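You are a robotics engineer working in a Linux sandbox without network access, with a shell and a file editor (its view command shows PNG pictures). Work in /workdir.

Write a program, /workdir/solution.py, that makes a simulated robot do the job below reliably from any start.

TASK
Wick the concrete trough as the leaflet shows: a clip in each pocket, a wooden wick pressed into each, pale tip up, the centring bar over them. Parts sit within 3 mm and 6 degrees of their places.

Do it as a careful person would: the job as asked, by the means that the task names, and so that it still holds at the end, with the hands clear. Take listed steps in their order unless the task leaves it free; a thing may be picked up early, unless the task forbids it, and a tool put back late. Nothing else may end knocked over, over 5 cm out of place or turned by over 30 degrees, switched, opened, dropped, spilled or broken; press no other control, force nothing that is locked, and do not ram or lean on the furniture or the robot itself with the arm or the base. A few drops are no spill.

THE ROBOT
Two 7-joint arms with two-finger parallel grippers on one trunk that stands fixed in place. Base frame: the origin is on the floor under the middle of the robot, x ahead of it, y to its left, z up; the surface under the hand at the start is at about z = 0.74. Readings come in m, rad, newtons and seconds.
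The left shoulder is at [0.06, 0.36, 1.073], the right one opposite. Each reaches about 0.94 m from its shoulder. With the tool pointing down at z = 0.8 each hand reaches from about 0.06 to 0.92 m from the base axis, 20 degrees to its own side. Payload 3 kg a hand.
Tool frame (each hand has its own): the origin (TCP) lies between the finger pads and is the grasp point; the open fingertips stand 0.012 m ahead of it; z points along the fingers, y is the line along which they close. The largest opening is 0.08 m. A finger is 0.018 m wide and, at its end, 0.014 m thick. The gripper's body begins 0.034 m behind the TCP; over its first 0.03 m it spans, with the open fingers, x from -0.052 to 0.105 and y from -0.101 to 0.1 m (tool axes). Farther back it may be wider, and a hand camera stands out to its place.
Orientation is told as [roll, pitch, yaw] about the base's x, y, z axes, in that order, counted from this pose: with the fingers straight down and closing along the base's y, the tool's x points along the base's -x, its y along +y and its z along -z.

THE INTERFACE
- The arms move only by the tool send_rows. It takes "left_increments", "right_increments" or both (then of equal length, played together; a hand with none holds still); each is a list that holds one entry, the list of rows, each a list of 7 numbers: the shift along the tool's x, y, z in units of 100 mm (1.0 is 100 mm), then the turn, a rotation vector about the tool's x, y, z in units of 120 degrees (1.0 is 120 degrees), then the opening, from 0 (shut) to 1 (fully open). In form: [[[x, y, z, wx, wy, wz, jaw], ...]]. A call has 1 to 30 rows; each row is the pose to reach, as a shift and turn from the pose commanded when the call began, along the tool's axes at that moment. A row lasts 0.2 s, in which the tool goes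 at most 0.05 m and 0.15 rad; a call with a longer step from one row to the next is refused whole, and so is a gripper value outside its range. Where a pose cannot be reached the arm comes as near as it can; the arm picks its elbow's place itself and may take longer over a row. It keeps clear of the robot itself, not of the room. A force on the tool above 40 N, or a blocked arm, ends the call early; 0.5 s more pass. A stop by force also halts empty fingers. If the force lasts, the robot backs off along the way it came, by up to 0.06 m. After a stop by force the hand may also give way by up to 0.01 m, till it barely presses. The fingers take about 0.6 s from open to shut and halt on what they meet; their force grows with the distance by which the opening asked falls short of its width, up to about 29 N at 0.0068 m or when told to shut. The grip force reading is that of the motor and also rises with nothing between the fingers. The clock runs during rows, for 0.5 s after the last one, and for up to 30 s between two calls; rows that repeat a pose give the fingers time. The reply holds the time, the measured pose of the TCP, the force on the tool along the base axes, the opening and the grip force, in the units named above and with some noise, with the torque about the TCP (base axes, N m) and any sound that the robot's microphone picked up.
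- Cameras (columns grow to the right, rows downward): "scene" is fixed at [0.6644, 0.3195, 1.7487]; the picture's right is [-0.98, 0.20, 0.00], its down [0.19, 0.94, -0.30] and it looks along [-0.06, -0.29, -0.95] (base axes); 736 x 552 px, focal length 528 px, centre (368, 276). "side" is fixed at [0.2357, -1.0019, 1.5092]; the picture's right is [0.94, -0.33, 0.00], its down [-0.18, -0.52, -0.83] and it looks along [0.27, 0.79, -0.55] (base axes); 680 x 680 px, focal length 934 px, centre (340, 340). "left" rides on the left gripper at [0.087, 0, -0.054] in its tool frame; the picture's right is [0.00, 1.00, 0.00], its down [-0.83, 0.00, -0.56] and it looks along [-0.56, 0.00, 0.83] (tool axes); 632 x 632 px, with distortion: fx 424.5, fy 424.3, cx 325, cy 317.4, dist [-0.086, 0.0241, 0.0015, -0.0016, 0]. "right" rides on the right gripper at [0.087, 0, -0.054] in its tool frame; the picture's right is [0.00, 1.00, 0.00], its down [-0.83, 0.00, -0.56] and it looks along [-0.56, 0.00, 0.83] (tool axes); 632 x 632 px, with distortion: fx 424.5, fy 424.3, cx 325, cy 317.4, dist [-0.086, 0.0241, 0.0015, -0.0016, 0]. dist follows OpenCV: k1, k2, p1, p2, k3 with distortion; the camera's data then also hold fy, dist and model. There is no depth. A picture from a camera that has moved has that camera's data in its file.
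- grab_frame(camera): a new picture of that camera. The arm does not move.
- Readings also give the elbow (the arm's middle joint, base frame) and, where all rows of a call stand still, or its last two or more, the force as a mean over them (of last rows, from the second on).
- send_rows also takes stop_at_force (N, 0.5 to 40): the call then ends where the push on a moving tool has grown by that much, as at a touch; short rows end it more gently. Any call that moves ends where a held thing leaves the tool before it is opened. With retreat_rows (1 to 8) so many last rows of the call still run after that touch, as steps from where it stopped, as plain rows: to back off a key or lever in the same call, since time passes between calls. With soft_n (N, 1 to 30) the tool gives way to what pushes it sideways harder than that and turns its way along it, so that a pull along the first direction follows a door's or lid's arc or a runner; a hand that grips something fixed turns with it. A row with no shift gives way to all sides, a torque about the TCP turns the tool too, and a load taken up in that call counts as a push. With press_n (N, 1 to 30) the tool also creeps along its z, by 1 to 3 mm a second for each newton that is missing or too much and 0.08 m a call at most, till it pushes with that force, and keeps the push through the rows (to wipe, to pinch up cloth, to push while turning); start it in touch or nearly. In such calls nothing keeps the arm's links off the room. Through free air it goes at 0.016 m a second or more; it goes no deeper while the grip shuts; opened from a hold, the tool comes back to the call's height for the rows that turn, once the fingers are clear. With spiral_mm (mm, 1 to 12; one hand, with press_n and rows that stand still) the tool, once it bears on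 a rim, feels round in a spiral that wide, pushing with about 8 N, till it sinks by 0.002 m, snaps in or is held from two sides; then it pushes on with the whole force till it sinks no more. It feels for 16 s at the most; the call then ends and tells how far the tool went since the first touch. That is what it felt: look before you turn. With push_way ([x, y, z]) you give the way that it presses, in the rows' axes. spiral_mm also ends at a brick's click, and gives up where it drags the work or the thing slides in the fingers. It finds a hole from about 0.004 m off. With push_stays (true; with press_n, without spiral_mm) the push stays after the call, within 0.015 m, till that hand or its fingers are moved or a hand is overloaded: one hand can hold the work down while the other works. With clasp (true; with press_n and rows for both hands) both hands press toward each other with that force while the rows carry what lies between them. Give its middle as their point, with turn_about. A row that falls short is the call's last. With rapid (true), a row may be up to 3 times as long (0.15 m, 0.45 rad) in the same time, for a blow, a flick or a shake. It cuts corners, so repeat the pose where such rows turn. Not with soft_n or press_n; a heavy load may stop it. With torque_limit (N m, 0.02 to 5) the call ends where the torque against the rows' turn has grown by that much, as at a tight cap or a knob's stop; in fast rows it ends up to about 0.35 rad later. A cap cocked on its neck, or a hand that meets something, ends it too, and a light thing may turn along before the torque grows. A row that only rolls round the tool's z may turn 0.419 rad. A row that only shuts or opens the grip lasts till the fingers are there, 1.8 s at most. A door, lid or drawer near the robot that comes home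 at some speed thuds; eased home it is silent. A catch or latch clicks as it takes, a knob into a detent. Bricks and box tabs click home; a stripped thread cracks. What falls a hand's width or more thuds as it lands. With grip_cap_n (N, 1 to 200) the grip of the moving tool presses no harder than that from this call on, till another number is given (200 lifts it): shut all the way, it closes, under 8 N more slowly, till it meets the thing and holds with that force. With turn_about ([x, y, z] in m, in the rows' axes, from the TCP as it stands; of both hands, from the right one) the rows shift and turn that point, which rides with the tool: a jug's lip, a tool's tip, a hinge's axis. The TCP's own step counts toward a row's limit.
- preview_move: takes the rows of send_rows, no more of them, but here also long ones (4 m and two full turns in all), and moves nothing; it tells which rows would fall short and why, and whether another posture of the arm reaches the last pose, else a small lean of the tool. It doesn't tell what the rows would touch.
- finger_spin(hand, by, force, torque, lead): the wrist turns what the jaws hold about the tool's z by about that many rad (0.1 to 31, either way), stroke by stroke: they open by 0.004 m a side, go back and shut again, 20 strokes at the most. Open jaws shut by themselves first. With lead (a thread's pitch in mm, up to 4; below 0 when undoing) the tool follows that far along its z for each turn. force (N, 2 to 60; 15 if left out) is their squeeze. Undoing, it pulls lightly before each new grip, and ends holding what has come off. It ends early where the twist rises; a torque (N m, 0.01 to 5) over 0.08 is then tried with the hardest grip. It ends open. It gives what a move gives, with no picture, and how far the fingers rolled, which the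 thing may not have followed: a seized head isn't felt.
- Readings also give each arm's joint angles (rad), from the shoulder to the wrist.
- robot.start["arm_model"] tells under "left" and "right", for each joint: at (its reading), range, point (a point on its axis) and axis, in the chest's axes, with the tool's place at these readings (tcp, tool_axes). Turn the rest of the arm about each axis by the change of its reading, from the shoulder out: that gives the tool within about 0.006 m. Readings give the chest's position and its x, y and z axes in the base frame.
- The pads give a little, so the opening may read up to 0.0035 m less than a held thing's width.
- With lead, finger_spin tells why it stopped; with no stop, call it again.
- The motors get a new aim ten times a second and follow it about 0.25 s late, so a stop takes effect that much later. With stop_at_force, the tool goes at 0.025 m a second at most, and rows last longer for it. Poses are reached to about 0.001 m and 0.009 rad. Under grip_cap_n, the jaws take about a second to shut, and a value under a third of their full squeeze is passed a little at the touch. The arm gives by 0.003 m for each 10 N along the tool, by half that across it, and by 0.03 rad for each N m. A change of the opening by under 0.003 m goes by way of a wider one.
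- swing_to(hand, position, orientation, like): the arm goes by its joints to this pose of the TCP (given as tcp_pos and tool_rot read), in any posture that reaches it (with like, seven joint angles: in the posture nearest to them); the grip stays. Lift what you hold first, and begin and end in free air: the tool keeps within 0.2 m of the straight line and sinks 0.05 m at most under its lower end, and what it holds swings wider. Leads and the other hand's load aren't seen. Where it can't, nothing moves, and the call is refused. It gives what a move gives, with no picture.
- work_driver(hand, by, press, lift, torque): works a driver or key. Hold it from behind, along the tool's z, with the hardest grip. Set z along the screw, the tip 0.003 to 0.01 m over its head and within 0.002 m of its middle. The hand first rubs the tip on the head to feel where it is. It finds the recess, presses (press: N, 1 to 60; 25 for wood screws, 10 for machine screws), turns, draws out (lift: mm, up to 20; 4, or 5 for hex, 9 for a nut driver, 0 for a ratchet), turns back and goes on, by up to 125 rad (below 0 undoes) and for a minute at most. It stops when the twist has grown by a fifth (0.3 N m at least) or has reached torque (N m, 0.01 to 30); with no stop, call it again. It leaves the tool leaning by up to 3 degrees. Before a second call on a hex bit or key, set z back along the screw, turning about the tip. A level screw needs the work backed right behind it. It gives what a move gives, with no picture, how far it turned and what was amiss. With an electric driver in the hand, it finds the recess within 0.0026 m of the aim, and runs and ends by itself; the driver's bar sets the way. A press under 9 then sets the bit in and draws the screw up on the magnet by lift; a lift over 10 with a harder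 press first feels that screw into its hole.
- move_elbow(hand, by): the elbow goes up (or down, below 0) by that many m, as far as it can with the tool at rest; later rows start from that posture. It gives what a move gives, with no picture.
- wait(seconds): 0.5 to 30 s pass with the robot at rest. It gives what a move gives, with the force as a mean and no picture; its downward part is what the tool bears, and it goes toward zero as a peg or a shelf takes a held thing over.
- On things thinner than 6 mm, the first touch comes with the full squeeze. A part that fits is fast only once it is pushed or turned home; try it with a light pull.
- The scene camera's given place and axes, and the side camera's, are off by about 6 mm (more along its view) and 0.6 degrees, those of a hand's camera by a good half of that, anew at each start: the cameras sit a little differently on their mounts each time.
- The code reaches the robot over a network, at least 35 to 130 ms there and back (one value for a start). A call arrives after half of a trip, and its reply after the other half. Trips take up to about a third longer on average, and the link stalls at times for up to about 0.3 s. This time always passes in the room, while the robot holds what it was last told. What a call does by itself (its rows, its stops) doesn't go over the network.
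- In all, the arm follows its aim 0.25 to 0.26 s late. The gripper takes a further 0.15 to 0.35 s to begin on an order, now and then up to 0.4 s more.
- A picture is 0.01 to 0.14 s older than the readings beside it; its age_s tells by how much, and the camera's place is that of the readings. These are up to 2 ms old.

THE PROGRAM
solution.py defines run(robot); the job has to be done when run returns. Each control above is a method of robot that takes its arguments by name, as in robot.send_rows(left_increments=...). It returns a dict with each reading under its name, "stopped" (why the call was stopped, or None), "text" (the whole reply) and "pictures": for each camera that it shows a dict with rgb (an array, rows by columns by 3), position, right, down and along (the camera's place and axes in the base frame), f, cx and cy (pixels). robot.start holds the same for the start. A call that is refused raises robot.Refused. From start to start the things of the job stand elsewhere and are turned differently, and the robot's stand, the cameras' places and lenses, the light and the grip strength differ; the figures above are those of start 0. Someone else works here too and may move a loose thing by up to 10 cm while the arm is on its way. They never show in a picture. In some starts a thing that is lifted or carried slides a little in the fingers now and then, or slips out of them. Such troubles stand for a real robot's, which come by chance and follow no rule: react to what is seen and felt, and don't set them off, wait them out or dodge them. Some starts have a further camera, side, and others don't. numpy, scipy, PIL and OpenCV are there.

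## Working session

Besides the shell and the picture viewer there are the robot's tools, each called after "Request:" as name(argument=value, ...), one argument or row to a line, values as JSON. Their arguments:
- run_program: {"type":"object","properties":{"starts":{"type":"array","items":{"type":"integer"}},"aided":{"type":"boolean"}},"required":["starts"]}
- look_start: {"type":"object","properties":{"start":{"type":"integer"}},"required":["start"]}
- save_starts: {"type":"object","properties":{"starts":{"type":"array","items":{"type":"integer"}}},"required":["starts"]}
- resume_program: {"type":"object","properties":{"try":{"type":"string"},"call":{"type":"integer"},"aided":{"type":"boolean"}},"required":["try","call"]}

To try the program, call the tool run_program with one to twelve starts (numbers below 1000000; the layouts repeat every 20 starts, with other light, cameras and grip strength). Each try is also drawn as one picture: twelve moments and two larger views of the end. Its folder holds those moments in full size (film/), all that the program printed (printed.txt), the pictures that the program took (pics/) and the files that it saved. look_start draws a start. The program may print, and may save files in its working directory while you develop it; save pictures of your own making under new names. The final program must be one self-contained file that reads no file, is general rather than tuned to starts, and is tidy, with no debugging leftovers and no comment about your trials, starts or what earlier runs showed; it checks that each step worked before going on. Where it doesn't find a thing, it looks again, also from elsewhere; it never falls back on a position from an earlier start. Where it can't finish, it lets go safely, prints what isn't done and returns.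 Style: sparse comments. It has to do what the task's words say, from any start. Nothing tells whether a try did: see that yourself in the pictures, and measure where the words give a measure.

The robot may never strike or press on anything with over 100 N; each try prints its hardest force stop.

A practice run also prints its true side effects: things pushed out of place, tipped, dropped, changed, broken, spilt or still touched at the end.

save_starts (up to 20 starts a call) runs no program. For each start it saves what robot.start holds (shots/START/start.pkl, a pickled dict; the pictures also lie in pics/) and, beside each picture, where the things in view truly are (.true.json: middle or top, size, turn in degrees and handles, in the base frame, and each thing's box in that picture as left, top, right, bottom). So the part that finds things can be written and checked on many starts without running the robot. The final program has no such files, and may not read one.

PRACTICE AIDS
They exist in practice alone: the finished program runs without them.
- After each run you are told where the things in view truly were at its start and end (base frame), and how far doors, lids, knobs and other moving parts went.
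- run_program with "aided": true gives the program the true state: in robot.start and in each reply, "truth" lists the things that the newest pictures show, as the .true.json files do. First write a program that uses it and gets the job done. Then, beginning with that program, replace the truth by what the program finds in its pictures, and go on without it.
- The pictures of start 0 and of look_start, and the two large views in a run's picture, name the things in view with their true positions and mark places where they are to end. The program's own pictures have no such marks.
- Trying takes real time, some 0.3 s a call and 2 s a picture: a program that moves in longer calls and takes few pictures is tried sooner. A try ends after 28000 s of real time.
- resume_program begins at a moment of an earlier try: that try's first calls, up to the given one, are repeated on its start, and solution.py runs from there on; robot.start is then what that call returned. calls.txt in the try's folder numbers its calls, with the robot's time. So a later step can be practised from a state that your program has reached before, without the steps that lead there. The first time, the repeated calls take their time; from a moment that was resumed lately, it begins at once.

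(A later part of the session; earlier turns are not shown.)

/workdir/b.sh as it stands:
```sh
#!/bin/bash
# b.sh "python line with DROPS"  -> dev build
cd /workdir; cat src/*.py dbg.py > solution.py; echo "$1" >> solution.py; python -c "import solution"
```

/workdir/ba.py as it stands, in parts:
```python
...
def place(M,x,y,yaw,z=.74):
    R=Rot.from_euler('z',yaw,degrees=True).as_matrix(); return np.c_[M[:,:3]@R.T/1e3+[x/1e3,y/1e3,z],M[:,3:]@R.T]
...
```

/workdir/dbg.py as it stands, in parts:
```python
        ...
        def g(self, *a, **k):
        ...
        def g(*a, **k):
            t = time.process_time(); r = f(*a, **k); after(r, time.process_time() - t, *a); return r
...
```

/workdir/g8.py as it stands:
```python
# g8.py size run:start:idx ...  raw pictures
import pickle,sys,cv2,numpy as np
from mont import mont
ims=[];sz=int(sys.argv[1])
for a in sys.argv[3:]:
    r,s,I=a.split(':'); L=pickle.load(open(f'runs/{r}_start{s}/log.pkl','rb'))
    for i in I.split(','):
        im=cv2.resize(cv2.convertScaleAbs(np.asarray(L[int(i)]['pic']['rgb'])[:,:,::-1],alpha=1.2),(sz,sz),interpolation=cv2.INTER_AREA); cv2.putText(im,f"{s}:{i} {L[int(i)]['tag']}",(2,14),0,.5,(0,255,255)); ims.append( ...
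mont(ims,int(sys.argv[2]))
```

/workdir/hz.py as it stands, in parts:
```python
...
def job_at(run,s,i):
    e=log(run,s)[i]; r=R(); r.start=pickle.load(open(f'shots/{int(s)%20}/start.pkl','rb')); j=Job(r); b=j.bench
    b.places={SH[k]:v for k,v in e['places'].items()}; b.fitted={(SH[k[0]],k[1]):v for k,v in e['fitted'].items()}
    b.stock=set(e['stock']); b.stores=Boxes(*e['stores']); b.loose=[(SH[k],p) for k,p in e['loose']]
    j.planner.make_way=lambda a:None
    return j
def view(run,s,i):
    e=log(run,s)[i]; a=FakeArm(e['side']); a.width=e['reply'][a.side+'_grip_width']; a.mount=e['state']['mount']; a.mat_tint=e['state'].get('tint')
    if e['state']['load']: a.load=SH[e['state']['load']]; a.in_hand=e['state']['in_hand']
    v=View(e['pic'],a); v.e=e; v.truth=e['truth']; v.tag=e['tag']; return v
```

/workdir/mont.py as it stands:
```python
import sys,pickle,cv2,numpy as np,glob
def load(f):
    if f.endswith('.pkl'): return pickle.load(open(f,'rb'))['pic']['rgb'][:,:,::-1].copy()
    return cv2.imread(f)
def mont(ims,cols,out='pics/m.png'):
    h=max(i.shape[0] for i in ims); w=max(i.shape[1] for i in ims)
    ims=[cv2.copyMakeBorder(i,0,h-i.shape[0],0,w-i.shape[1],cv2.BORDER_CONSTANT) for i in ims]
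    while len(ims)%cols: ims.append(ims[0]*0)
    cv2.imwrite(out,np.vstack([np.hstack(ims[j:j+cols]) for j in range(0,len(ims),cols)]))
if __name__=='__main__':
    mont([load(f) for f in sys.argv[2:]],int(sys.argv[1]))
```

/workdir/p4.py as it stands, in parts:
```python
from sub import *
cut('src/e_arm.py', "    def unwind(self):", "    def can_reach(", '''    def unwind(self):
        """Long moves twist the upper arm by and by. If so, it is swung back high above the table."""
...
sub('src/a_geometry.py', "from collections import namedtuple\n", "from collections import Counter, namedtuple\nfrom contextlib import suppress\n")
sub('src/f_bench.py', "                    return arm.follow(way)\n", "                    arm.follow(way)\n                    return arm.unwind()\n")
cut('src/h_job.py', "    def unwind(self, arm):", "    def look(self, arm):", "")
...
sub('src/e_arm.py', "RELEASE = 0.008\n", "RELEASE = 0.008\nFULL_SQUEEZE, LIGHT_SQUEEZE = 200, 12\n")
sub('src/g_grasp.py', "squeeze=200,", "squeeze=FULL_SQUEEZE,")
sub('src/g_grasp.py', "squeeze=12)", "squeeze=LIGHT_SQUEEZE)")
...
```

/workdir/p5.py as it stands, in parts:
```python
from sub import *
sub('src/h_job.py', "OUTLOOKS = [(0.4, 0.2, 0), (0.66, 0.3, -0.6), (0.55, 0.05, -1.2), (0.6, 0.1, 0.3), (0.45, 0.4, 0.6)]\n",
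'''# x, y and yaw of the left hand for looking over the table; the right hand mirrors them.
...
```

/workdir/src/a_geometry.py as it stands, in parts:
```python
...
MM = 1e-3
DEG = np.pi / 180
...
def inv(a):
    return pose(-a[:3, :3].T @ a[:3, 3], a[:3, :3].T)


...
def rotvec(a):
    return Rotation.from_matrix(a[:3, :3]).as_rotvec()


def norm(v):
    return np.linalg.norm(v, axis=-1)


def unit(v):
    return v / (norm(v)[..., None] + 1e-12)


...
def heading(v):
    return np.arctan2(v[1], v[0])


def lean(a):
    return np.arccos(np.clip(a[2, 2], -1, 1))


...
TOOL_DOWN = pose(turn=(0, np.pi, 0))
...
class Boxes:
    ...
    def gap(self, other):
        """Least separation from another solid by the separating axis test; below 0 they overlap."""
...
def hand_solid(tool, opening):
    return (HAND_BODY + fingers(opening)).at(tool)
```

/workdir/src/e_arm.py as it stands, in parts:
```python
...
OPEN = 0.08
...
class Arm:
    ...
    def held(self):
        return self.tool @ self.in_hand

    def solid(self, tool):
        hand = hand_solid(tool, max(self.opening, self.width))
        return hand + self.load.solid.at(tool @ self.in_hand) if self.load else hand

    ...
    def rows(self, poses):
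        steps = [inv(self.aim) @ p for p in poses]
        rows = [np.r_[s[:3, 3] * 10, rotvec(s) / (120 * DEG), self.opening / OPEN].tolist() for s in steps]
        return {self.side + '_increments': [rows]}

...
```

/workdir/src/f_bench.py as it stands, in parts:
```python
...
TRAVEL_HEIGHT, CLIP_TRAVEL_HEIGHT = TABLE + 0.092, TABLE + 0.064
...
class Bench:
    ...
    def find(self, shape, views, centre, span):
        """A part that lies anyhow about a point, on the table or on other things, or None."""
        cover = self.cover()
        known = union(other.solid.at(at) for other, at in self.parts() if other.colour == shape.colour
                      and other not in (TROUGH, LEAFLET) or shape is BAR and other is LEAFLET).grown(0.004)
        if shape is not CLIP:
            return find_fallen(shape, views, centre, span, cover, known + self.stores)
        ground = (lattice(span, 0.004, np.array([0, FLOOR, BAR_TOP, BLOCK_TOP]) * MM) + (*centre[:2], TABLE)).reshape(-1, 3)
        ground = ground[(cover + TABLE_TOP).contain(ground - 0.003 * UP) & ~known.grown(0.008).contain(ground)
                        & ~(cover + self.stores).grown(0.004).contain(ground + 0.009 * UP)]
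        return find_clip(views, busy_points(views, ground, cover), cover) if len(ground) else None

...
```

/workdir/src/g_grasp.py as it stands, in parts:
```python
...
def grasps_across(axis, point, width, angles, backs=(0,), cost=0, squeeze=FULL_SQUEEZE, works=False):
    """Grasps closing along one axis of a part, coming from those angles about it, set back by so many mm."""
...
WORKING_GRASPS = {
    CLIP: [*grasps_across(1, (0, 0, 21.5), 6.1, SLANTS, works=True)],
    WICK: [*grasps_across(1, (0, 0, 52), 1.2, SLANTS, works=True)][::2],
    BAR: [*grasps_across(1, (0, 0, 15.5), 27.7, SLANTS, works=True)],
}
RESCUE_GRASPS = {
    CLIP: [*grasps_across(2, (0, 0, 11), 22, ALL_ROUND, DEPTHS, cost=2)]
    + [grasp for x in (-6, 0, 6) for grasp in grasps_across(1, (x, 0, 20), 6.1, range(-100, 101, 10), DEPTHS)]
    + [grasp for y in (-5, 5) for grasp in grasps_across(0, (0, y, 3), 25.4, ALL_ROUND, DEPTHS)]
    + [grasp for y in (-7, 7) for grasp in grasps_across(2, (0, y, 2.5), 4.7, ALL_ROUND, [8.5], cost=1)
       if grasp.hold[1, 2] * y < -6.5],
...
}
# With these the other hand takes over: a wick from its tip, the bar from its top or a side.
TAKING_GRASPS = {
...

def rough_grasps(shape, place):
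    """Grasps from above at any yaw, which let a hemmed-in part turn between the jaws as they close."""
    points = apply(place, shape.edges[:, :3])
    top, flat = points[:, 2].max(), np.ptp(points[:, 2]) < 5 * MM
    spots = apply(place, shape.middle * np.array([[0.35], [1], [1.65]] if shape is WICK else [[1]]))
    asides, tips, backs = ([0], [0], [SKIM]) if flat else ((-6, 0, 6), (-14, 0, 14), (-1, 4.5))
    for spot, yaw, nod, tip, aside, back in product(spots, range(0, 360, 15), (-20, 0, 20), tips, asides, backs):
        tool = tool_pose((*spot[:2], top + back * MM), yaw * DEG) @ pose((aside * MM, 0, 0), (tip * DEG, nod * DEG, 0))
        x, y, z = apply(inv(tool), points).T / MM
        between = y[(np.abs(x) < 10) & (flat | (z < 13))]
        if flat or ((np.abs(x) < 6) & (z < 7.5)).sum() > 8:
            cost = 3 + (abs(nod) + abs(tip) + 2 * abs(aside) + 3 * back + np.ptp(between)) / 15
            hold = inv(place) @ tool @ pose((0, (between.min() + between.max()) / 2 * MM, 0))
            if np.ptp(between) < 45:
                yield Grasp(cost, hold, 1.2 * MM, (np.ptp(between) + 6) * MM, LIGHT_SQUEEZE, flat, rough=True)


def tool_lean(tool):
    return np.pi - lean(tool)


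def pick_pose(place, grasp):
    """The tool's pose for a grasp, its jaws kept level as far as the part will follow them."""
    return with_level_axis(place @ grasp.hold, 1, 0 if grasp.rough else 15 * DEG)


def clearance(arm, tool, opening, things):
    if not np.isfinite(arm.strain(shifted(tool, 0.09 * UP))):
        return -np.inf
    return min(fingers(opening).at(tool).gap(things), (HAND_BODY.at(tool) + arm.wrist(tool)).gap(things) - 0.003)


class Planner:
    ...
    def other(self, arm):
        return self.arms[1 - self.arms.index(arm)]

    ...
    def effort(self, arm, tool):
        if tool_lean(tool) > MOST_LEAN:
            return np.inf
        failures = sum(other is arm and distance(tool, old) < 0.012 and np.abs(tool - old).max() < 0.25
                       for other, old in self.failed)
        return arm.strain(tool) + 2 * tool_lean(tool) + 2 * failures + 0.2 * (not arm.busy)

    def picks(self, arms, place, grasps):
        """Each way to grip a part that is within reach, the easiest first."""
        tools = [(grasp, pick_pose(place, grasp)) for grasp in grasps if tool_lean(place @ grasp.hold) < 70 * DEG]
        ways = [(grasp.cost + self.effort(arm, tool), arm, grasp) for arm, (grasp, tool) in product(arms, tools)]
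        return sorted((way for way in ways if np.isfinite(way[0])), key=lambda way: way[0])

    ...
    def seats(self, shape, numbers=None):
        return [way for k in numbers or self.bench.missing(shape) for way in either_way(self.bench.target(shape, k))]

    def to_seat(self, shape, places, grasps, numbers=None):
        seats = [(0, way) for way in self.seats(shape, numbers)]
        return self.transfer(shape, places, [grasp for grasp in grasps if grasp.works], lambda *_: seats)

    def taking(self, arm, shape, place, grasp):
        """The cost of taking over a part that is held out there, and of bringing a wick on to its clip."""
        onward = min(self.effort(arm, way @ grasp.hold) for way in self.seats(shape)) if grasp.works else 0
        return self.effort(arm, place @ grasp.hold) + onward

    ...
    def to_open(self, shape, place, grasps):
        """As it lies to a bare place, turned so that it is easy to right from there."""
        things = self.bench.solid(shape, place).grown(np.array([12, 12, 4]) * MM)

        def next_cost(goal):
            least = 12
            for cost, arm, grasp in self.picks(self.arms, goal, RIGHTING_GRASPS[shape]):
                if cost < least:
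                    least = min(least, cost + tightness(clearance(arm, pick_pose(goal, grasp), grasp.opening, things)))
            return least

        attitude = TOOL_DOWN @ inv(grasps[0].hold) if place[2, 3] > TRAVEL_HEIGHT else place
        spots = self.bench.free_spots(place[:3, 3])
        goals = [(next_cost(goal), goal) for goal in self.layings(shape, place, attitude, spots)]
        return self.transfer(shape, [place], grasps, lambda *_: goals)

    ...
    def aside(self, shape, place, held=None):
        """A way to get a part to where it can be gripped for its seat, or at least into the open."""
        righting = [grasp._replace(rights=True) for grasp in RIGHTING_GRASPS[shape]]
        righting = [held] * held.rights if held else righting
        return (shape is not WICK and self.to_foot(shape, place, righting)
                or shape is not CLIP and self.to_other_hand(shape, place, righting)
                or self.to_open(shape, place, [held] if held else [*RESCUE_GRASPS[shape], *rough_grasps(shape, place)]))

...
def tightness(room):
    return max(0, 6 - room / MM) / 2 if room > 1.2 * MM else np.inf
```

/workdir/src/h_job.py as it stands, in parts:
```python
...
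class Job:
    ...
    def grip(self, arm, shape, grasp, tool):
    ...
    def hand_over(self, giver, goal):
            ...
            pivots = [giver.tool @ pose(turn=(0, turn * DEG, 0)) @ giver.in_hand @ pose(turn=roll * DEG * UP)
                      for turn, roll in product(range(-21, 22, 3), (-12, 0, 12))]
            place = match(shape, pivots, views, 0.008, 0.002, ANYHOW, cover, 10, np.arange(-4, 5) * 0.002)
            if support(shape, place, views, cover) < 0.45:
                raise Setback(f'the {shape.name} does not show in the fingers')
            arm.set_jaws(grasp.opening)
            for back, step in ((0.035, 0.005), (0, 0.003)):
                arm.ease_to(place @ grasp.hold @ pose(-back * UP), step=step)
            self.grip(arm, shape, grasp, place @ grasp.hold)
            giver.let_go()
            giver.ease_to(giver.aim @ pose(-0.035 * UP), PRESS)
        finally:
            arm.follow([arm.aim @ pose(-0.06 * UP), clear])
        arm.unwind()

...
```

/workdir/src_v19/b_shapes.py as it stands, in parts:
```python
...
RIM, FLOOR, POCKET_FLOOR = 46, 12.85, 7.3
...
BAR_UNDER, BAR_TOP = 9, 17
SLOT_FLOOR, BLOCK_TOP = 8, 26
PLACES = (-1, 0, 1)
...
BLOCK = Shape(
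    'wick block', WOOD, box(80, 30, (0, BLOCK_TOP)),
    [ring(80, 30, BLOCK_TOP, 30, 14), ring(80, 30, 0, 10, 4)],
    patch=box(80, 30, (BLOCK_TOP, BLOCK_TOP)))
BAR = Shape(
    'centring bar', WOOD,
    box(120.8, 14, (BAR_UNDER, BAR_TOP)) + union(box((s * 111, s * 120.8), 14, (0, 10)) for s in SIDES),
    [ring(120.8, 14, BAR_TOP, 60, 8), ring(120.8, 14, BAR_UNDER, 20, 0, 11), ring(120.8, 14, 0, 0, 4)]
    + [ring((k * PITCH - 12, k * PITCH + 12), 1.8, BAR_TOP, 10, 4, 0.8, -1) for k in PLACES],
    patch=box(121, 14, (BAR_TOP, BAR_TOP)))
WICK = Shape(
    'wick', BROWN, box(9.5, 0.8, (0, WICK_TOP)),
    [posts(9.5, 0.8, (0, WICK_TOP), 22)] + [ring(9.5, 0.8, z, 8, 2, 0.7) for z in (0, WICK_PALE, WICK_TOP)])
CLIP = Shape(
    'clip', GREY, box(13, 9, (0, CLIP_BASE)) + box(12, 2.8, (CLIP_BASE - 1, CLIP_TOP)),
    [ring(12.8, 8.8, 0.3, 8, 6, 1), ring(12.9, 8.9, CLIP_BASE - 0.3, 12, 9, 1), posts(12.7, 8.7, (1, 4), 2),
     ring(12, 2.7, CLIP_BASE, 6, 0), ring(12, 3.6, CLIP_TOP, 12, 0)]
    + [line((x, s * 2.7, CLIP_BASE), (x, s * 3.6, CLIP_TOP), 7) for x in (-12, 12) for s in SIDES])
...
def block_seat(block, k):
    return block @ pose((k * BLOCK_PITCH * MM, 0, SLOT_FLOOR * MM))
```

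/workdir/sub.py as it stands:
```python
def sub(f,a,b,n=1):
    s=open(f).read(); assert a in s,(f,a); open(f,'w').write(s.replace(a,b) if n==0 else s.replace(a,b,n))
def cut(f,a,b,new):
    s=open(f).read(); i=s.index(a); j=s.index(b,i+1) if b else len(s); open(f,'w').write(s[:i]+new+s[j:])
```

```bash
cd /workdir && cat > p6.py <<'EOF'
from sub import *
sub('src/f_bench.py', "np.array([0, FLOOR, BAR_TOP, BLOCK_TOP])", "np.array([0, FLOOR, BAR_TOP, BLOCK_TOP, RIM])")
cut('src/e_arm.py', "        steps = [inv(self.aim) @ p for p in poses]", "        return {self.side + '_increments'", '''        rows, turn = [], np.zeros(3)
        for step in inv(self.aim) @ poses:
            ways = rotvec(step) + np.outer((0, -2 * np.pi), unit(rotvec(step)))
            turn = ways[norm(ways - turn).argmin()]
            rows.append(np.r_[step[:3, 3] * 10, turn / (120 * DEG), self.opening / OPEN].tolist())
''')
cut('src/g_grasp.py', "# With these the other hand takes over", "def rough_grasps", '''# With these the other hand takes over: a wick by its tip or its foot, the bar from its top or a side.
TAKING_GRASPS = {
    WICK: [*grasps_across(1, (0, 0, 52), 1.2, [0], works=True)][::2]
    + [grasp for grasp in grasps_across(1, (0, 0, 10), 1.2, (-90, 90), cost=6) if grasp.hold[2, 0] < 0][::2],
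    BAR: [grasp for axis, width, angles in ((1, 27.7, [0]), (2, 8, (-90, 90))) for x in (-42, 42)
          for grasp in grasps_across(axis, (x, 0, 13), width, angles) if grasp.hold[0, 0] * x > 0][::2],
}


def takings(shape, held):
    """The other hand's grasps that come crosswise to the holding hand and keep clear of it."""
    holder = hand_solid(held.hold, held.opening)
    return [grasp for grasp in TAKING_GRASPS[shape] if -0.3 < grasp.hold[:3, 2] @ held.hold[:3, 2] < 0.7
            and hand_solid(grasp.hold, grasp.opening).gap(holder) > (0.008 if held.rights else 0.012)]


# From these a part can be set on its foot or passed to the other hand.
RIGHTING_GRASPS = {
    CLIP: [grasp for grasp in RESCUE_GRASPS[CLIP] if grasp.hold[2, 2] < -0.45],
    WICK: [grasp for grasp in RESCUE_GRASPS[WICK] if takings(WICK, grasp)],
    BAR: [grasp for grasp in RESCUE_GRASPS[BAR] if abs(grasp.hold[0, 2]) < 0.7],
}


''')
sub('src/g_grasp.py', "        return self.effort(arm, place @ grasp.hold) + onward", "        return grasp.cost + self.effort(arm, place @ grasp.hold) + onward")
sub('src/g_grasp.py', "righting = [held] * held.rights if held else righting", "righting = [held] * held.rights if held else righting")
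sub('src/h_job.py', "self.grip(arm, shape, grasp, place @ grasp.hold)", "self.grip(arm, shape, grasp._replace(rights=not grasp.works), place @ grasp.hold)")
EOF
python p6.py; cat > g16.py <<'EOF'
from hz import *
np.set_printoptions(precision=1, suppress=True)
print(len(RIGHTING_GRASPS[WICK]))
def chain(j,p):
    P=j.planner; held=None
    for a in j.arms: a.load=None
    for n in range(4):
        t=time.time(); pl=(held and P.to_seat(WICK,[p],[held])) or P.aside(WICK,p,held)
        if not pl: print('   none'); break
        print('   %s w%.0f %s lean %.0f>%.0f %s tilt %.0f %.0fs'%(pl.arm.side,pl.grasp.width/MM,pl.grasp.hold[:3,3]/MM,tool_lean(pl.place@pl.grasp.hold)/DEG,tool_lean(pl.goal@pl.grasp.hold)/DEG,pl.goal[:3,3]/MM,lean(pl.goal)/DEG,time.time()-t))
        if pl.goal[2,3]<TRAVEL_HEIGHT: break
        arm=P.other(pl.arm); held=min(takings(WICK,pl.grasp),key=lambda g:P.taking(arm,WICK,pl.goal,g)); held=held._replace(rights=not held.works)
        pl.arm.load=None; arm.load=WICK; arm.in_hand=inv(held.hold); p=pl.goal
j=job_at('023',31,61)
for k in PLACES:
    p=block_seat(j.bench.places[BLOCK],k); print(31,k,bool(j.planner.to_seat(WICK,[p],WORKING_GRASPS[WICK])), max(clearance(a,p@g.hold,g.opening,j.bench.solid(WICK,p)) for a in j.arms for g in WORKING_GRASPS[WICK])/MM); chain(j,p)
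    for a in j.arms: a.load=None
for i in (103,109):
    j=job_at('023',25,i); vs=[view('023',25,k) for k in range(i-2,i+1)]
    p=j.bench.find(WICK,vs,np.array([.52,.21,.74]),0.1); print(25,i,heading(p[:3,2])/DEG,[min(j.planner.effort(a,w@g.hold) for w in j.planner.seats(WICK) for g in TAKING_GRASPS[WICK][:2]) for a in j.arms]); chain(j,p)
EOF
python g16.py
```

```text
134
31 -1 False -1.5439261338434773
   right w18 [ 0.  0. 63.] lean 0>45 [520.  -72.9 882.9] tilt 45 0s
   left w1 [ 0.  0. 10.] lean 45>45 [520.   76.8 853.2] tilt 45 0s
   right w1 [ 0.  0. 52.] lean 45>0 [424.6 200.4 751.9] tilt 0 0s
31 0 False -2.56343460521209
   right w18 [ 0.  0. 63.] lean 0>45 [520.  -72.9 882.9] tilt 45 0s
   left w1 [ 0.  0. 10.] lean 45>45 [520.   76.8 853.2] tilt 45 0s
   right w1 [ 0.  0. 52.] lean 45>0 [424.6 200.4 751.9] tilt 0 0s
31 1 False -3.5829430765807033
   right w18 [ 0.  0. 63.] lean 0>45 [520.  -72.9 882.9] tilt 45 0s
   left w1 [ 0.  0. 10.] lean 45>45 [520.   76.8 853.2] tilt 45 0s
   right w1 [ 0.  0. 52.] lean 45>0 [424.6 200.4 751.9] tilt 0 0s
25 103 -62.75140624206395 [np.float64(inf), np.float64(0.03383617655267356)]
   left w18 [ 0. 15. 11.] lean 1>1 [504.9 269.3 744.7] tilt 91 3s
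25 109 -62.813800432460155 [np.float64(inf), np.float64(0.03383617655267356)]
   left w18 [ 0. 15. 33.] lean 1>1 [504.9 269.4 744. ] tilt 90 3s
```

```bash
cd /workdir && cat > p7.py <<'EOF'
from sub import *
cut('src/g_grasp.py', "            least = 12\n", "        attitude = TOOL_DOWN @ inv(grasps[0]", '''            least = dict.fromkeys(self.arms, 12)
            for cost, arm, grasp in self.picks(self.arms, goal, RIGHTING_GRASPS[shape]):
                if cost < least[arm]:
                    cost += tightness(clearance(arm, pick_pose(goal, grasp), grasp.opening, things))
                    least[arm] = min(least[arm], cost)
            return min(least.values()) + max(least.values()) / 4

''')
EOF
python p7.py; python g16.py | tail -4; ./b.sh ""
```

```text
25 103 -62.75140624206395 [np.float64(inf), np.float64(0.03383617655267356)]
   left w18 [ 0. 15. 11.] lean 1>1 [488.6 250.1 744.7] tilt 91 3s
25 109 -62.813800432460155 [np.float64(inf), np.float64(0.03383617655267356)]
   left w18 [ 0. 15. 33.] lean 1>1 [488.6 250.1 744. ] tilt 90 3s
```

Request:
run_program(
  starts=[51,71,91],
  aided=true,
)

```text
start 51: the program ran to its end; ended at 1424 s after 919 calls; force stops 0; side effects: none; picture: runs/024_start51/film.png
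truly, at the start (base frame, m): concrete trough middle [0.487, 0.211, 0.763], turned 10.0 degrees; wick clip middle [0.772, 0.185, 0.751], turned -86.0 degrees; wick clip middle [0.653, 0.074, 0.751], turned 10.0 degrees; wick clip middle [0.684, 0.39, 0.751], turned 49.0 degrees; centring bar middle [0.404, -0.139, 0.748], turned -40.0 degrees; wooden wick middle [0.671, -0.096, 0.781], turned -89.0 degrees; wooden wick middle [0.672, -0.146, 0.781], turned -89.0 degrees; wooden wick middle [0.674, -0.196, 0.781], turned -89.0 degrees; wick block middle [0.673, -0.146, 0.753], turned -89.0 degrees; leaflet middle [0.822, -0.064, 0.873], turned -90.0 degrees
truly, at the end (base frame, m): concrete trough middle [0.486, 0.212, 0.763], turned 10.0 degrees; wick clip middle [0.44, 0.033, 0.751], turned -82.0 degrees; wick clip middle [0.486, 0.212, 0.758], turned 10.0 degrees; wick clip middle [0.547, 0.222, 0.758], turned 10.0 degrees; centring bar middle [0.404, -0.139, 0.748], turned -40.0 degrees; wooden wick middle [0.44, 0.033, 0.779], turned -82.0 degrees; wooden wick middle [0.672, -0.146, 0.781], turned -89.0 degrees; wooden wick middle [0.674, -0.196, 0.781], turned -89.0 degrees
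Setback: the trough is not where it was.
Setback: the clip is not where it was.
Setback: the wick does not go in.
Setback: the left hand touched something on its way.
Setback: the right hand touched something on its way.
Setback: the left hand touched something on its way.
Setback: the left hand touched something on its way.
Setback: the right hand touched something on its way.
Setback: the right hand touched something on its way.
Setback: the right hand touched something on its way.
Setback: the left hand touched something on its way.
Setback: the left hand touched something on its way.
Setback: the left hand touched something on its way.
Setback: the right hand touched something on its way.
Setback: the right hand touched something on its way.
Setback: the right hand touched something on its way.
Setback: the left hand touched something on its way.
Setback: the left hand touched something on its way.
Setback: the left hand touched something on its way.
Setback: the right hand touched something on its way.
Setback: the right hand touched something on its way.
Setback: the right hand touched something on its way.
Setback: the left hand touched something on its way.
Setback: the left hand touched something on its way.
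Setback: the left hand touched something on its way.
Not done: 1 x clip not in place, 3 x wick not in place, 1 x centring bar not in place.
cpu 216 s, robot 1424 s, 228 pictures

start 71: the program ran to its end; ended at 880 s after 560 calls; force stops 0; side effects: none; picture: runs/024_start71/film.png
truly, at the start (base frame, m): concrete trough middle [0.487, 0.211, 0.763], turned 10.0 degrees; wick clip middle [0.772, 0.185, 0.751], turned -86.0 degrees; wick clip middle [0.653, 0.074, 0.751], turned 10.0 degrees; wick clip middle [0.684, 0.39, 0.751], turned 49.0 degrees; centring bar middle [0.404, -0.139, 0.748], turned -40.0 degrees; wooden wick middle [0.671, -0.096, 0.781], turned -89.0 degrees; wooden wick middle [0.672, -0.146, 0.781], turned -89.0 degrees; wooden wick middle [0.674, -0.196, 0.781], turned -89.0 degrees; wick block middle [0.673, -0.146, 0.753], turned -89.0 degrees; leaflet middle [0.822, -0.064, 0.873], turned -90.0 degrees; wooden lid middle [0.888, 0.47, 0.819], turned -96.0 degrees; candle middle [0.888, 0.47, 0.78], turned -96.0 degrees; sealed wax carton middle [0.888, -0.45, 0.81], turned -96.0 degrees; wooden lid middle [0.913, 0.565, 0.819], turned -82.0 degrees
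truly, at the end (base frame, m): concrete trough middle [0.487, 0.211, 0.763], turned 10.0 degrees; wick clip middle [0.426, 0.201, 0.758], turned 9.0 degrees; wick clip middle [0.548, 0.221, 0.758], turned 9.0 degrees; wick clip middle [0.486, 0.211, 0.758], turned 10.0 degrees; centring bar middle [0.488, 0.211, 0.785], turned 9.0 degrees; wooden wick middle [0.426, 0.201, 0.786], turned 9.0 degrees; wooden wick middle [0.486, 0.211, 0.786], turned -171.0 degrees; wooden wick middle [0.548, 0.221, 0.786], turned -171.0 degrees
Setback: the clip slipped out of the fingers.
The trough is wicked.
cpu 60 s, robot 880 s, 107 pictures

start 91: the program ran to its end; ended at 1002 s after 608 calls; force stops 0; side effects: none; picture: runs/024_start91/film.png
truly, at the start (base frame, m): concrete trough middle [0.487, 0.211, 0.763], turned 10.0 degrees; wick clip middle [0.772, 0.185, 0.751], turned -86.0 degrees; wick clip middle [0.653, 0.074, 0.751], turned 10.0 degrees; wick clip middle [0.684, 0.39, 0.751], turned 49.0 degrees; centring bar middle [0.404, -0.139, 0.748], turned -40.0 degrees; wooden wick middle [0.671, -0.096, 0.781], turned -89.0 degrees; wooden wick middle [0.672, -0.146, 0.781], turned -89.0 degrees; wooden wick middle [0.674, -0.196, 0.781], turned -89.0 degrees; wick block middle [0.673, -0.146, 0.753], turned -89.0 degrees; leaflet middle [0.822, -0.064, 0.873], turned -90.0 degrees; wooden lid middle [0.888, 0.47, 0.819], turned -96.0 degrees; candle middle [0.888, 0.47, 0.78], turned -96.0 degrees; wooden lid middle [0.913, 0.565, 0.819], turned -82.0 degrees
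truly, at the end (base frame, m): concrete trough middle [0.485, 0.211, 0.763], turned 10.0 degrees; wick clip middle [0.424, 0.201, 0.758], turned 10.0 degrees; wick clip middle [0.546, 0.221, 0.758], turned 9.0 degrees; wick clip middle [0.486, 0.211, 0.758], turned -171.0 degrees; centring bar middle [0.485, 0.211, 0.785], turned 9.0 degrees; wooden wick middle [0.424, 0.201, 0.786], turned 9.0 degrees; wooden wick middle [0.486, 0.211, 0.786], turned -171.0 degrees; wooden wick middle [0.546, 0.221, 0.786], turned -171.0 degrees
Setback: the clip is not where it was.
Setback: the clip does not go in.
The trough is wicked.
cpu 85 s, robot 1002 s, 123 pictures
```

```bash
cd /workdir; n=$(grep -n -m1 'wick does not go in' runs/024_start51/log.txt | cut -d: -f1); sed -n "$((n-75)),$((n-22))p" runs/024_start51/log.txt | grep -v 'meas trough' | tr -s ' ' | cut -c1-140; grep -h offered runs/024_start*/log.txt | tr -s ' ' | cut -d']' -f2 | tr '\n' ' '
```

```text
 606.1 #403 . l 5 [412.7 199.5 843.9] w13.7 e-0.9,-0.6,0.7 q0.4 stop=5 
 606.1 #404 pic 96 left
 609.6 #405 . l 13 [413. 199.4 808.5] w13.7 e-0.9,-0.9,0.3 q0.3 stop=5 
 611.2 #406 . l 3 [413. 199.4 808.5] w1.2 e-0.7,-0.7,0.2 q0.3 grip=200 
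 612.4 #407 . l 3 [413. 199.4 808.5] w1.2 e-0.7,-0.7,0.2 q0.3 grip=200 
 617.5 #408 . l 22 [423.1 201.1 809.6] w1.2 e-0.9,-0.8,1.1 [0.0, 0.5, 2.6] q0.4 stop=10 ['heard: snap']
 619.5 #409 . l 14 [423.4 201.2 809.7] w1.2 e-0.6,-0.7,11.1 [-0.7, 1.1, 4.1] q0.4 stop=10 STOP the force on the tool ch 
 620.9 #410 . l 3 [423.4 201. 808.2] w8.4 e0.0,-0.2,-1.5 q0.4 grip=200 
 623.0 #411 . l 7 [423.7 201.5 833.7] w8.4 e0.3,0.3,-1.0 q0.5 stop=10 
 623.0 > inspect
 624.2 #412 . l 3 [423.6 201.3 844.2] w8.4 e0.1,0.0,-0.6 q0.5 
 628.5 #414 . l 13 [455.1 205.1 877.4] w79.7 e0.8,0.1,-1.0 q0.5 
 631.5 #415 . l 12 [483.1 208.5 907.4] w79.7 e0.9,0.1,-1.6 q0.5 
 631.5 #416 pic 97 left
 634.7 #418 . l 10 [487.5 207.2 907.7] w79.7 e-0.2,0.3,-1.3 q0.5 
 634.7 #419 pic 98 left
 637.5 #421 . l 9 [491.3 209.6 907.7] w79.7 e0.0,-0.2,-1.6 q0.5 
 637.5 #422 pic 99 left
 637.5 seen clip [ 0.01 1.05 0.98 2.39 -0.06 -0.52] sup 0.75 like 0.64
 637.5 seen clip [-0.57 -0.02 0.76 1.26 0.38 -0.13] sup 0.70 like 0.60
 637.5 seen wick [ 1.69 4.59 2.87 3.76 11.67 -0.77] sup 0.67 like 0.52
 637.5 > reseat wick 
 637.5 plan 0s left w1/14 [ 0. 0. 52.] lean 4>10 tilt 0 [425.75 202.81 752.32] works
 637.5 > take wick 
 640.9 #425 . l 7 [413.4 198.5 855.1] w13.7 e0.5,-0.2,-0.9 q0.5 
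 640.9 #426 pic 100 left
 642.6 #427 . l 4 [413. 199.3 839.5] w13.7 e-0.1,0.6,-1.3 q0.5 stop=5 
 642.6 #428 pic 101 left
 646.0 #429 . l 13 [412.7 199.2 805.3] w13.7 e-0.3,0.4,-0.3 q0.4 stop=5 
 647.7 #430 . l 3 [412.7 199.4 805.4] w1.6 e-0.2,0.5,-0.2 q0.4 grip=200 
 649.0 #431 . l 3 [412.7 199.4 805.4] w1.6 e-0.2,0.5,-0.2 [0.7, 2.1, 0.4] q0.4 grip=200 
 651.0 #432 . l 7 [412.9 198.9 830.9] w1.6 e-0.0,-0.0,0.3 q0.5 stop=10 
 651.0 > deliver left
 651.0 plan 0s left w1/14 [-0.3 -0. 51.71] lean 2>10 tilt 0 [548.21 223.13 752.52] works
 651.0 > insert left 
 654.4 #435 . l 12 [547.5 223. 882.4] w1.6 e0.6,0.9,-0.9 q0.4 
 654.4 #436 pic 102 left
 654.4 load wick change [-0.24 0.06 -0.06 -0.09 -0. 0.14] sup 0.64 [ 1.33 -1.22 0.49 4.8 ]
 657.6 #437 . l 12 [547.8 222.8 827.7] w1.6 e0.6,0.6,-1.2 q0.4 stop=5 
 657.6 #438 pic 103 left
 657.6 load wick change [-0.36 -0.05 -0.23 -0.08 -0.27 0.13] sup 0.76 [ 2.62 -0.7 0.3 4.89]
 658.9 #439 . l 2 [547.4 221.9 827.6] w1.6 e-0.3,-0.3,-1.6 q0.4 stop=5 
 660.1 #440 . l 25 [547.5 221.9 827.5] w1.6 e-0.2,-0.3,27.3 q0.4 stop=3 STOP the force on the tool ch 
 661.2 #441 . l 2 [548. 221.7 829.1] w1.6 e0.3,-0.5,-0.1 q0.4 stop=10 
 661.2 #442 pic 104 left
 661.2 load wick change [ 0.1 -0.02 -0.03 -0.01 -0.07 0.08] sup 0.77 [ 2.49 -0.81 -0.19 4.65]
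 tilt 46 like 0.73 sup 0.77 1s [-1.19 -1.32 -0.36 45.   tilt 45 like 0.68 sup 0.74 1s [-0.56 -0.92 0.74 45.   tilt 45 like 0.67 sup 0.66 1s [-1.34 1.02 -0.32 45.   tilt 45 like 0.69 sup 0.75 1s [-0.8 0.02 1.19 45.   tilt 45 like 0.69 sup 0.83 1s [-1.89 1.45 0.42 45.   tilt 44 like 0.72 sup 0.76 2s [-0.16 -0.23 0.83 45.   tilt 45 like 0.67 sup 0.74 1s [-1.55 1.45 0.29 45.   tilt 45 like 0.69 sup 0.72 1s [-0.01 0.22 0.82 45.   tilt 46 like 0.66 sup 0.85 1s [-0.39 -0.42 -0.12 46.   tilt 44 like 0.74 sup 0.80 1s [-0.74 -0.16 0.45 45.   tilt 45 like 0.77 sup 0.90 1s [-0.22 -0.37 -0.17 45.   tilt 45 like 0.70 sup 0.76 1s [-0.37 -1.38 0.39 45.   tilt 46 like 0.70 sup 0.87 1s [-0.49 -0.09 0.22 45.   tilt 45 like 0.67 sup 0.77 1s [-0.52 -0.81 0.52 45.  
```

```bash
cd /workdir && n=$(grep -n -m1 'clip does not go in' runs/024_start91/log.txt | cut -d: -f1); sed -n "$((n-46)),$((n-13))p" runs/024_start91/log.txt | tr -s ' ' | cut -c1-140
```

```text
 270.2 plan 0s left w6/19 [ 0. 0. 21.5] lean 25>25 tilt 0 [425.21 201.5 746.71] works
 270.2 > take clip 
 276.6 #191 . l 19 [772.6 184.9 844.4] w18.0 e0.9,-0.2,-1.5 q0.5 
 276.6 #192 pic 51 left
 280.3 #193 . l 14 [771.7 185. 781.9] w18.0 e-0.3,0.1,-1.8 q0.5 stop=5 
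 280.3 #194 pic 52 left
 283.0 #195 . l 9 [771.2 185.4 761.7] w18.0 e-0.6,0.6,-0.3 q0.5 stop=5 
 284.7 #196 . l 3 [771.2 185.4 761.6] w6.1 e-0.5,0.4,-0.3 q0.5 grip=200 
 285.9 #197 . l 3 [771.2 185.4 761.6] w6.1 e-0.5,0.4,-0.3 q0.5 grip=200 
 287.9 #198 . l 7 [771.4 186. 786.2] w6.1 e-0.3,1.0,-0.7 q0.5 stop=10 
 287.9 > deliver left
 287.9 plan 0s left w6/19 [-0.64 -0. 21.25] lean 25>25 tilt 0 [425.21 201.5 746.71] works
 287.9 > insert left 
 292.7 #201 . l 18 [598.1 192.5 826. ] w6.1 e0.4,-0.3,0.9 q0.2 
 296.8 #202 . l 17 [423.9 200.4 825.8] w6.1 e0.0,-0.0,0.7 q-0.6 
 296.8 #203 pic 53 left
 296.8 meas trough [ 0.3 -0.23 -0.1 -0.05 0.02 -0. ] sup 0.64
 296.8 load clip change [-0.68 0.26 1.7 0.07 0.06 -0.26] sup 0.31 [-1.04 -0.71 -1.47 0.9 ]
 300.2 #204 . l 11 [423.7 200.7 780.5] w6.1 e-0.0,0.4,1.0 q-0.4 stop=5 
 300.2 #205 pic 54 left
 300.2 meas trough [-0.47 0.35 0.15 0.01 -0.09 -0.22] sup 0.87
 300.2 load clip change [ 2.58 0.49 3.06 -0.68 0.02 -0.11] sup 0.00 [-3.18 -1.82 -5.12 -0.79]
 301.6 #206 . l 2 [422.2 199. 778.1] w6.1 e0.3,-0.4,1.4 q-0.4 stop=5 
 303.1 #207 . l 16 [422.9 198.7 774.4] w6.1 e1.0,-0.7,15.2 q-0.4 stop=3 STOP the force on the tool ch 
 304.2 #208 . l 2 [421.3 199. 776.7] w6.1 e-0.6,-0.4,-0.0 q-0.4 stop=10 
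 304.2 #209 pic 55 left
 304.2 meas trough [-4.61 -0.49 0.16 0. 0.01 -0.32] sup 0.59
 304.2 load clip change [-4.47 -0.03 0.12 -0. 0. 0. ] sup 0.00 [ 1.42 -1.42 -5.32 1.58]
 306.0 #210 . l 3 [430.3 201.9 776.5] w6.1 e-0.2,0.1,-0.4 q-0.4 stop=5 
 307.3 #211 . l 16 [430.5 201.9 774.7] w6.1 e0.0,0.1,15.3 q-0.4 stop=3 STOP the force on the tool ch 
 308.4 #212 . l 2 [429.5 202. 776.6] w6.1 e-1.0,0.2,-0.3 q-0.4 stop=10 
 308.4 #213 pic 56 left
 308.4 meas trough [ 5.59 -0.18 0.2 -0.01 -0.01 -2.02] sup 0.76
 308.4 load clip change [-1.87 0.02 -3.08 0. -0. -0. ] sup 0.00 [ 3.24 -1.09 -2.37 0.67]
```

```bash
cd /workdir && awk '$1>=540 && $1<=605' runs/024_start51/log.txt | grep -v 'seen clip' | sed -n '/> insert/,$p' | grep -v ' w79' | tr -s ' ' | cut -c1-140 | head -34; python g8.py 400 4 024:91:53,54 024:51:90,91,92,93,94,98
```

```text
 541.1 > insert right 
 545.5 #365 . r 17 [ 439.9 -100.1 990.1] w1.3 e0.2,-0.4,1.1 q-0.5 
 549.3 #366 . r 16 [426.3 200.9 882.2] w1.3 e0.2,-1.2,-2.2 q-0.3 
 549.3 #367 pic 87 right
 549.3 meas trough [ 0.76 0.01 -0.72 -0.02 0.01 -0.04] sup 0.81
 549.3 load wick change [-0.05 -0.03 0.06 -0.06 0.06 -0.19] sup 0.89 [ 0.16 -0.41 0.19 -0.05]
 552.8 #368 . r 13 [426. 200.7 827.6] w1.3 e0.4,-1.4,-1.3 q-0.3 stop=5 
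 552.8 #369 pic 88 right
 552.8 meas trough [-0.06 0.25 0.1 -0.01 -0.03 0.02] sup 0.70
 552.8 load wick change [-0.13 0.21 0.07 0.2 0.02 0.11] sup 0.80 [ 0.13 -0.06 0.47 -0.26]
 554.0 #370 . r 2 [425.9 200.7 827.7] w1.3 e0.5,-1.2,-1.0 q-0.3 stop=5 
 558.0 #371 . r 25 [426.4 201.3 811.8] w1.3 e1.0,-0.6,12.1 q-0.3 stop=3 STOP the force on the tool ch 
 561.4 #372 . r 19 [426.1 202.2 809.3] w1.3 e0.7,0.3,11.6 [-1.0, -0.1, 3.4] q-0.3 stop=10 STOP the force on the tool ch 
 562.8 #373 . r 3 [426.2 200.8 808.4] w8.6 e0.1,-1.4,-0.9 q-0.3 grip=200 
 564.9 #374 . r 7 [425.8 200.8 833.5] w8.6 e-0.3,-1.4,-0.8 q-0.3 stop=10 
 564.9 > inspect
 568.4 #376 . r 13 [ 410.5 -230.9 975.4] w8.6 e-1.7,-2.0,-2.3 q-0.7 
 571.4 #377 . r 12 [ 398. -623. 1096.2] w8.6 e-1.7,-2.4,-3.6 q-0.9 
 572.7 #378 . r 3 [ 398. -622.8 1098.9] w8.6 e-1.7,-2.2,-3.9 q-0.9 
 575.1 #379 . r 0 [ 400. -620.4 1103.2] w8.6 e0.3,0.2,0.4 q-0.0 hand=right 
 576.3 #380 . r 3 [ 399.8 -620.1 1099.3] w8.6 e0.1,0.5,-0.5 q-0.0 
 580.3 #382 . l 15 [480.9 206.1 909.1] w80.0 e-0.7,-1.7,0.8 q0.5 
 580.3 #383 pic 89 left
 583.5 #385 . l 10 [484.8 205.3 908.5] w80.0 e-1.9,-1.1,0.2 q0.5 
 583.5 #386 pic 90 left
 586.4 #388 . l 9 [489.4 208.3 908.8] w80.0 e-1.0,-0.6,0.5 q0.5 
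 586.4 #389 pic 91 left
 586.4 meas trough [-0.55 -0.31 0.68 0.02 0.05 0.02] sup 0.83
 586.4 seen wick None
 592.4 #391 . l 21 [479.3 210.5 909.3] w80.0 e-1.3,-0.5,-0.0 q0.4 
 592.4 #392 pic 92 left
 596.6 #394 . l 16 [487.1 206.3 909.3] w80.0 e-1.3,-0.8,0.4 q0.4 
 596.6 #395 pic 93 left
 601.0 #397 . l 16 [488.7 214.8 909.9] w80.0 e-1.2,-1.0,0.9 q0.4 
```

View /workdir/pics/m.png

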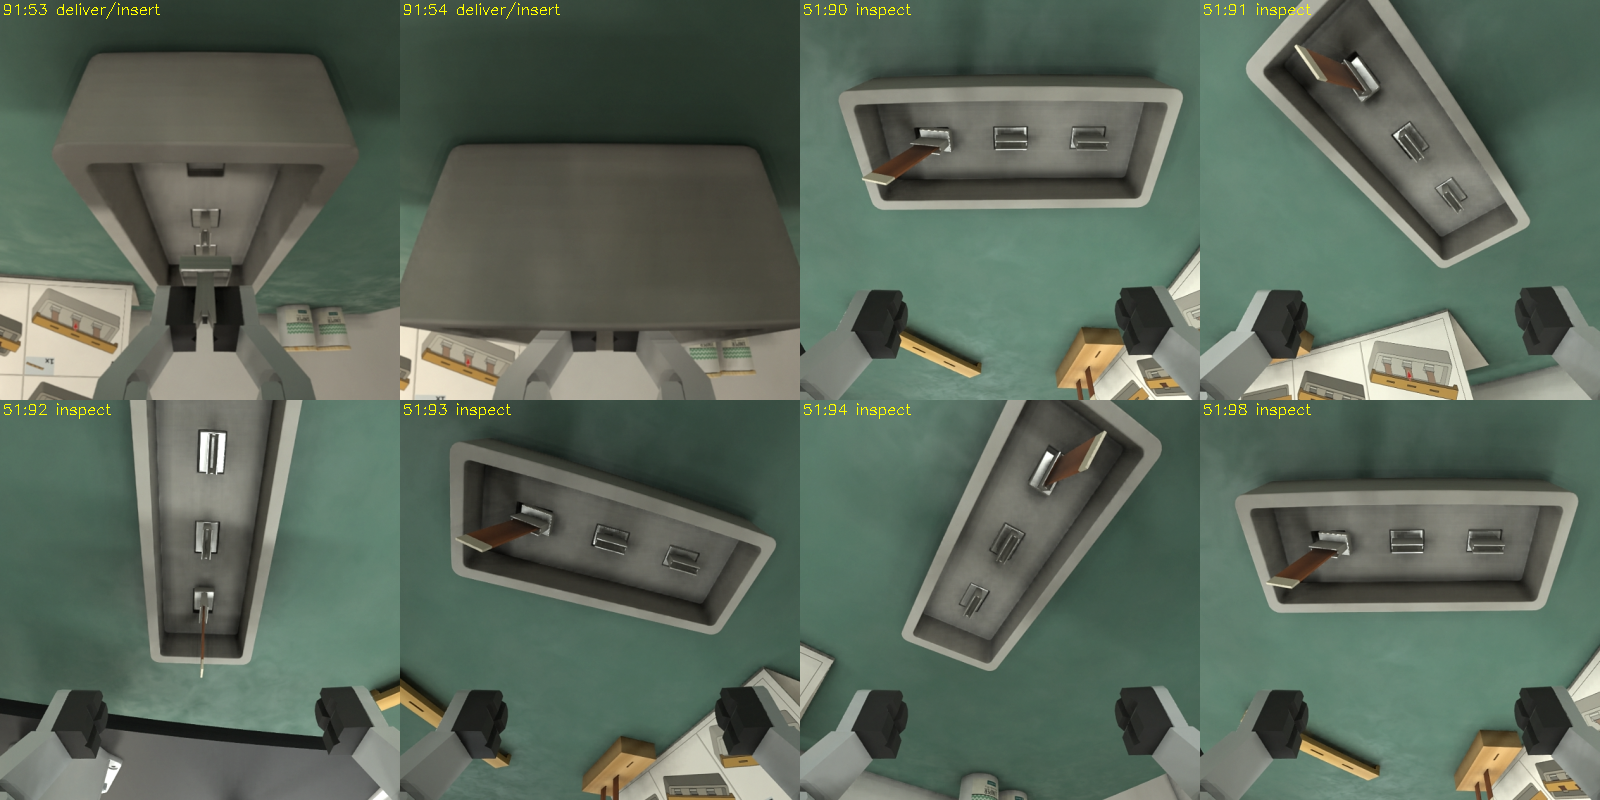

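```bash
cd /workdir && n=$(grep -n 'lean 25>25' runs/024_start51/log.txt | tail -1 | cut -d: -f1); sed -n "$n,$((n+48))p" runs/024_start51/log.txt | grep -v ' w79\| w80' | tr -s ' ' | cut -c1-140 | head -36; grep -h 'seen clip' runs/02[0-3]_start*/log.txt | grep -v None | tr -d '[]' | awk '{print $4,$5,$6,$7,$8,$9,$11}' > /tmp/sc.txt; python -c "
import numpy as np; a=np.loadtxt('/tmp/sc.txt'); np.set_printoptions(precision=2,suppress=True); print(len(a)); print(np.percentile(a,[0,1,50,99,100],axis=0))"
```

```text
 352.5 plan 0s left w6/19 [-0.03 -0. 21.28] lean 25>25 tilt 0 [425.81 202.81 747.26] works
 352.5 > insert left 
 357.3 #262 . l 18 [598.6 193.1 825.8] w6.3 e0.2,-0.1,0.7 q0.4 
 361.3 #263 . l 17 [425.5 201.8 824.5] w6.3 e0.5,-0.2,-0.5 q-1.0 
 361.3 #264 pic 72 left
 361.3 meas trough [-0.09 -0.1 0.18 0. -0.01 -0.04] sup 0.69
 361.3 load clip change [-0.73 0.51 -1.01 0.9 0.21 -0.1 ] sup 0.25 [-1.01 -1.07 -0.35 0.86]
 364.4 #265 . l 10 [425.3 202.2 783.5] w6.3 e-0.0,0.3,0.3 q-0.7 stop=5 
 364.4 #266 pic 73 left
 364.4 meas trough [-0.48 -0. 0.3 0.01 -0.03 -0.08] sup 0.85
 364.4 load clip change [-4.24 -0.04 0.51 0.06 -0.06 -0.03] sup 0.00 [ 3.49 -0.54 -0.91 0.83]
 365.8 #267 . l 2 [430.3 202.8 783.7] w6.3 e0.2,0.0,0.8 q-0.7 stop=5 
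 368.1 #268 . l 16 [430.7 202.8 775.6] w6.3 e0.6,0.0,10.2 q-0.7 stop=3 STOP the force on the tool ch 
 385.2 #269 . l 2 [428.5 198.6 775.1] w6.3 e-2.2,-4.2,-0.5 [1.4, 0.4, 4.3] q-0.6 pres=5 
 386.4 #270 . l 3 [429.7 202.5 781.8] w6.3 e-0.4,-0.3,-1.1 q-0.7 stop=10 
 386.4 #271 pic 74 left
 386.4 meas trough [ 0.06 0.86 -0.22 0.01 -0.02 -0.72] sup 0.75
 386.4 load clip change [-2.77 -0.07 -3.51 0. -0. 0. ] sup 0.00 [5.86 0.82 2.81 0.66]
 388.0 #272 . l 2 [432.8 203.8 785. ] w6.3 e-0.2,0.6,-1.7 q-0.7 stop=5 
 390.9 #273 . l 16 [432.2 203.9 775. ] w6.3 e-0.8,0.7,5.8 q-0.6 stop=3 STOP the force on the tool ch 
 392.6 #274 . l 3 [432.2 203.9 775. ] w14.0 e0.0,0.0,0.0 q-0.6 grip=200 
 394.6 #275 . l 7 [432.3 203.7 799.9] w14.0 e0.1,-0.2,-0.1 q-0.7 stop=10 
 394.6 > inspect
 396.1 #276 . l 4 [431.9 203.7 847.8] w14.0 e-0.3,-0.2,1.1 q-1.1 
 410.6 #283 pic 75 left
 413.8 #286 pic 76 left
 416.6 #289 pic 77 left
 416.6 meas trough [ 0.47 -0.61 -0.29 0.03 0.06 0.86] sup 0.82
 416.6 seen clip [ 0.08 0.47 -0.36 0.05 -0.5 -0.59] sup 0.73 like 0.47
 416.6 seen clip [-0.29 -1.01 2.09 -0.93 1. 0.12] sup 0.78 like 0.63
 416.6 seen clip [-1.03 0.18 1.33 0.1 2.08 -2.26] sup 0.50 like 0.46
 416.6 > fetch wick
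 420.1 #292 pic 78 left
 420.1 meas wick block [-0.85 0.7 0.09 0.01 -0.01 -0.02] sup 0.98
 420.1 seen wick [-0.28 -1.45 -0.46 0.4 0.23 0.24] sup 0.88 like 0.71
 420.1 seen wick [ 0.59 0.97 -0.39 2.53 -0.33 0.58] sup 0.81 like 0.64
174
[[-0.82 -0.96 -1.08 -3.64 -2.33 -1.62  0.56]
 [-0.78 -0.75 -0.85 -1.95 -1.91 -1.3   0.59]
 [-0.01  0.11  0.21  0.18  0.05 -0.03  0.75]
 [ 0.72  0.89  1.75  2.74  1.54  0.95  0.86]
 [ 0.77  0.98  2.02  2.98  2.46  1.45  0.88]]
```

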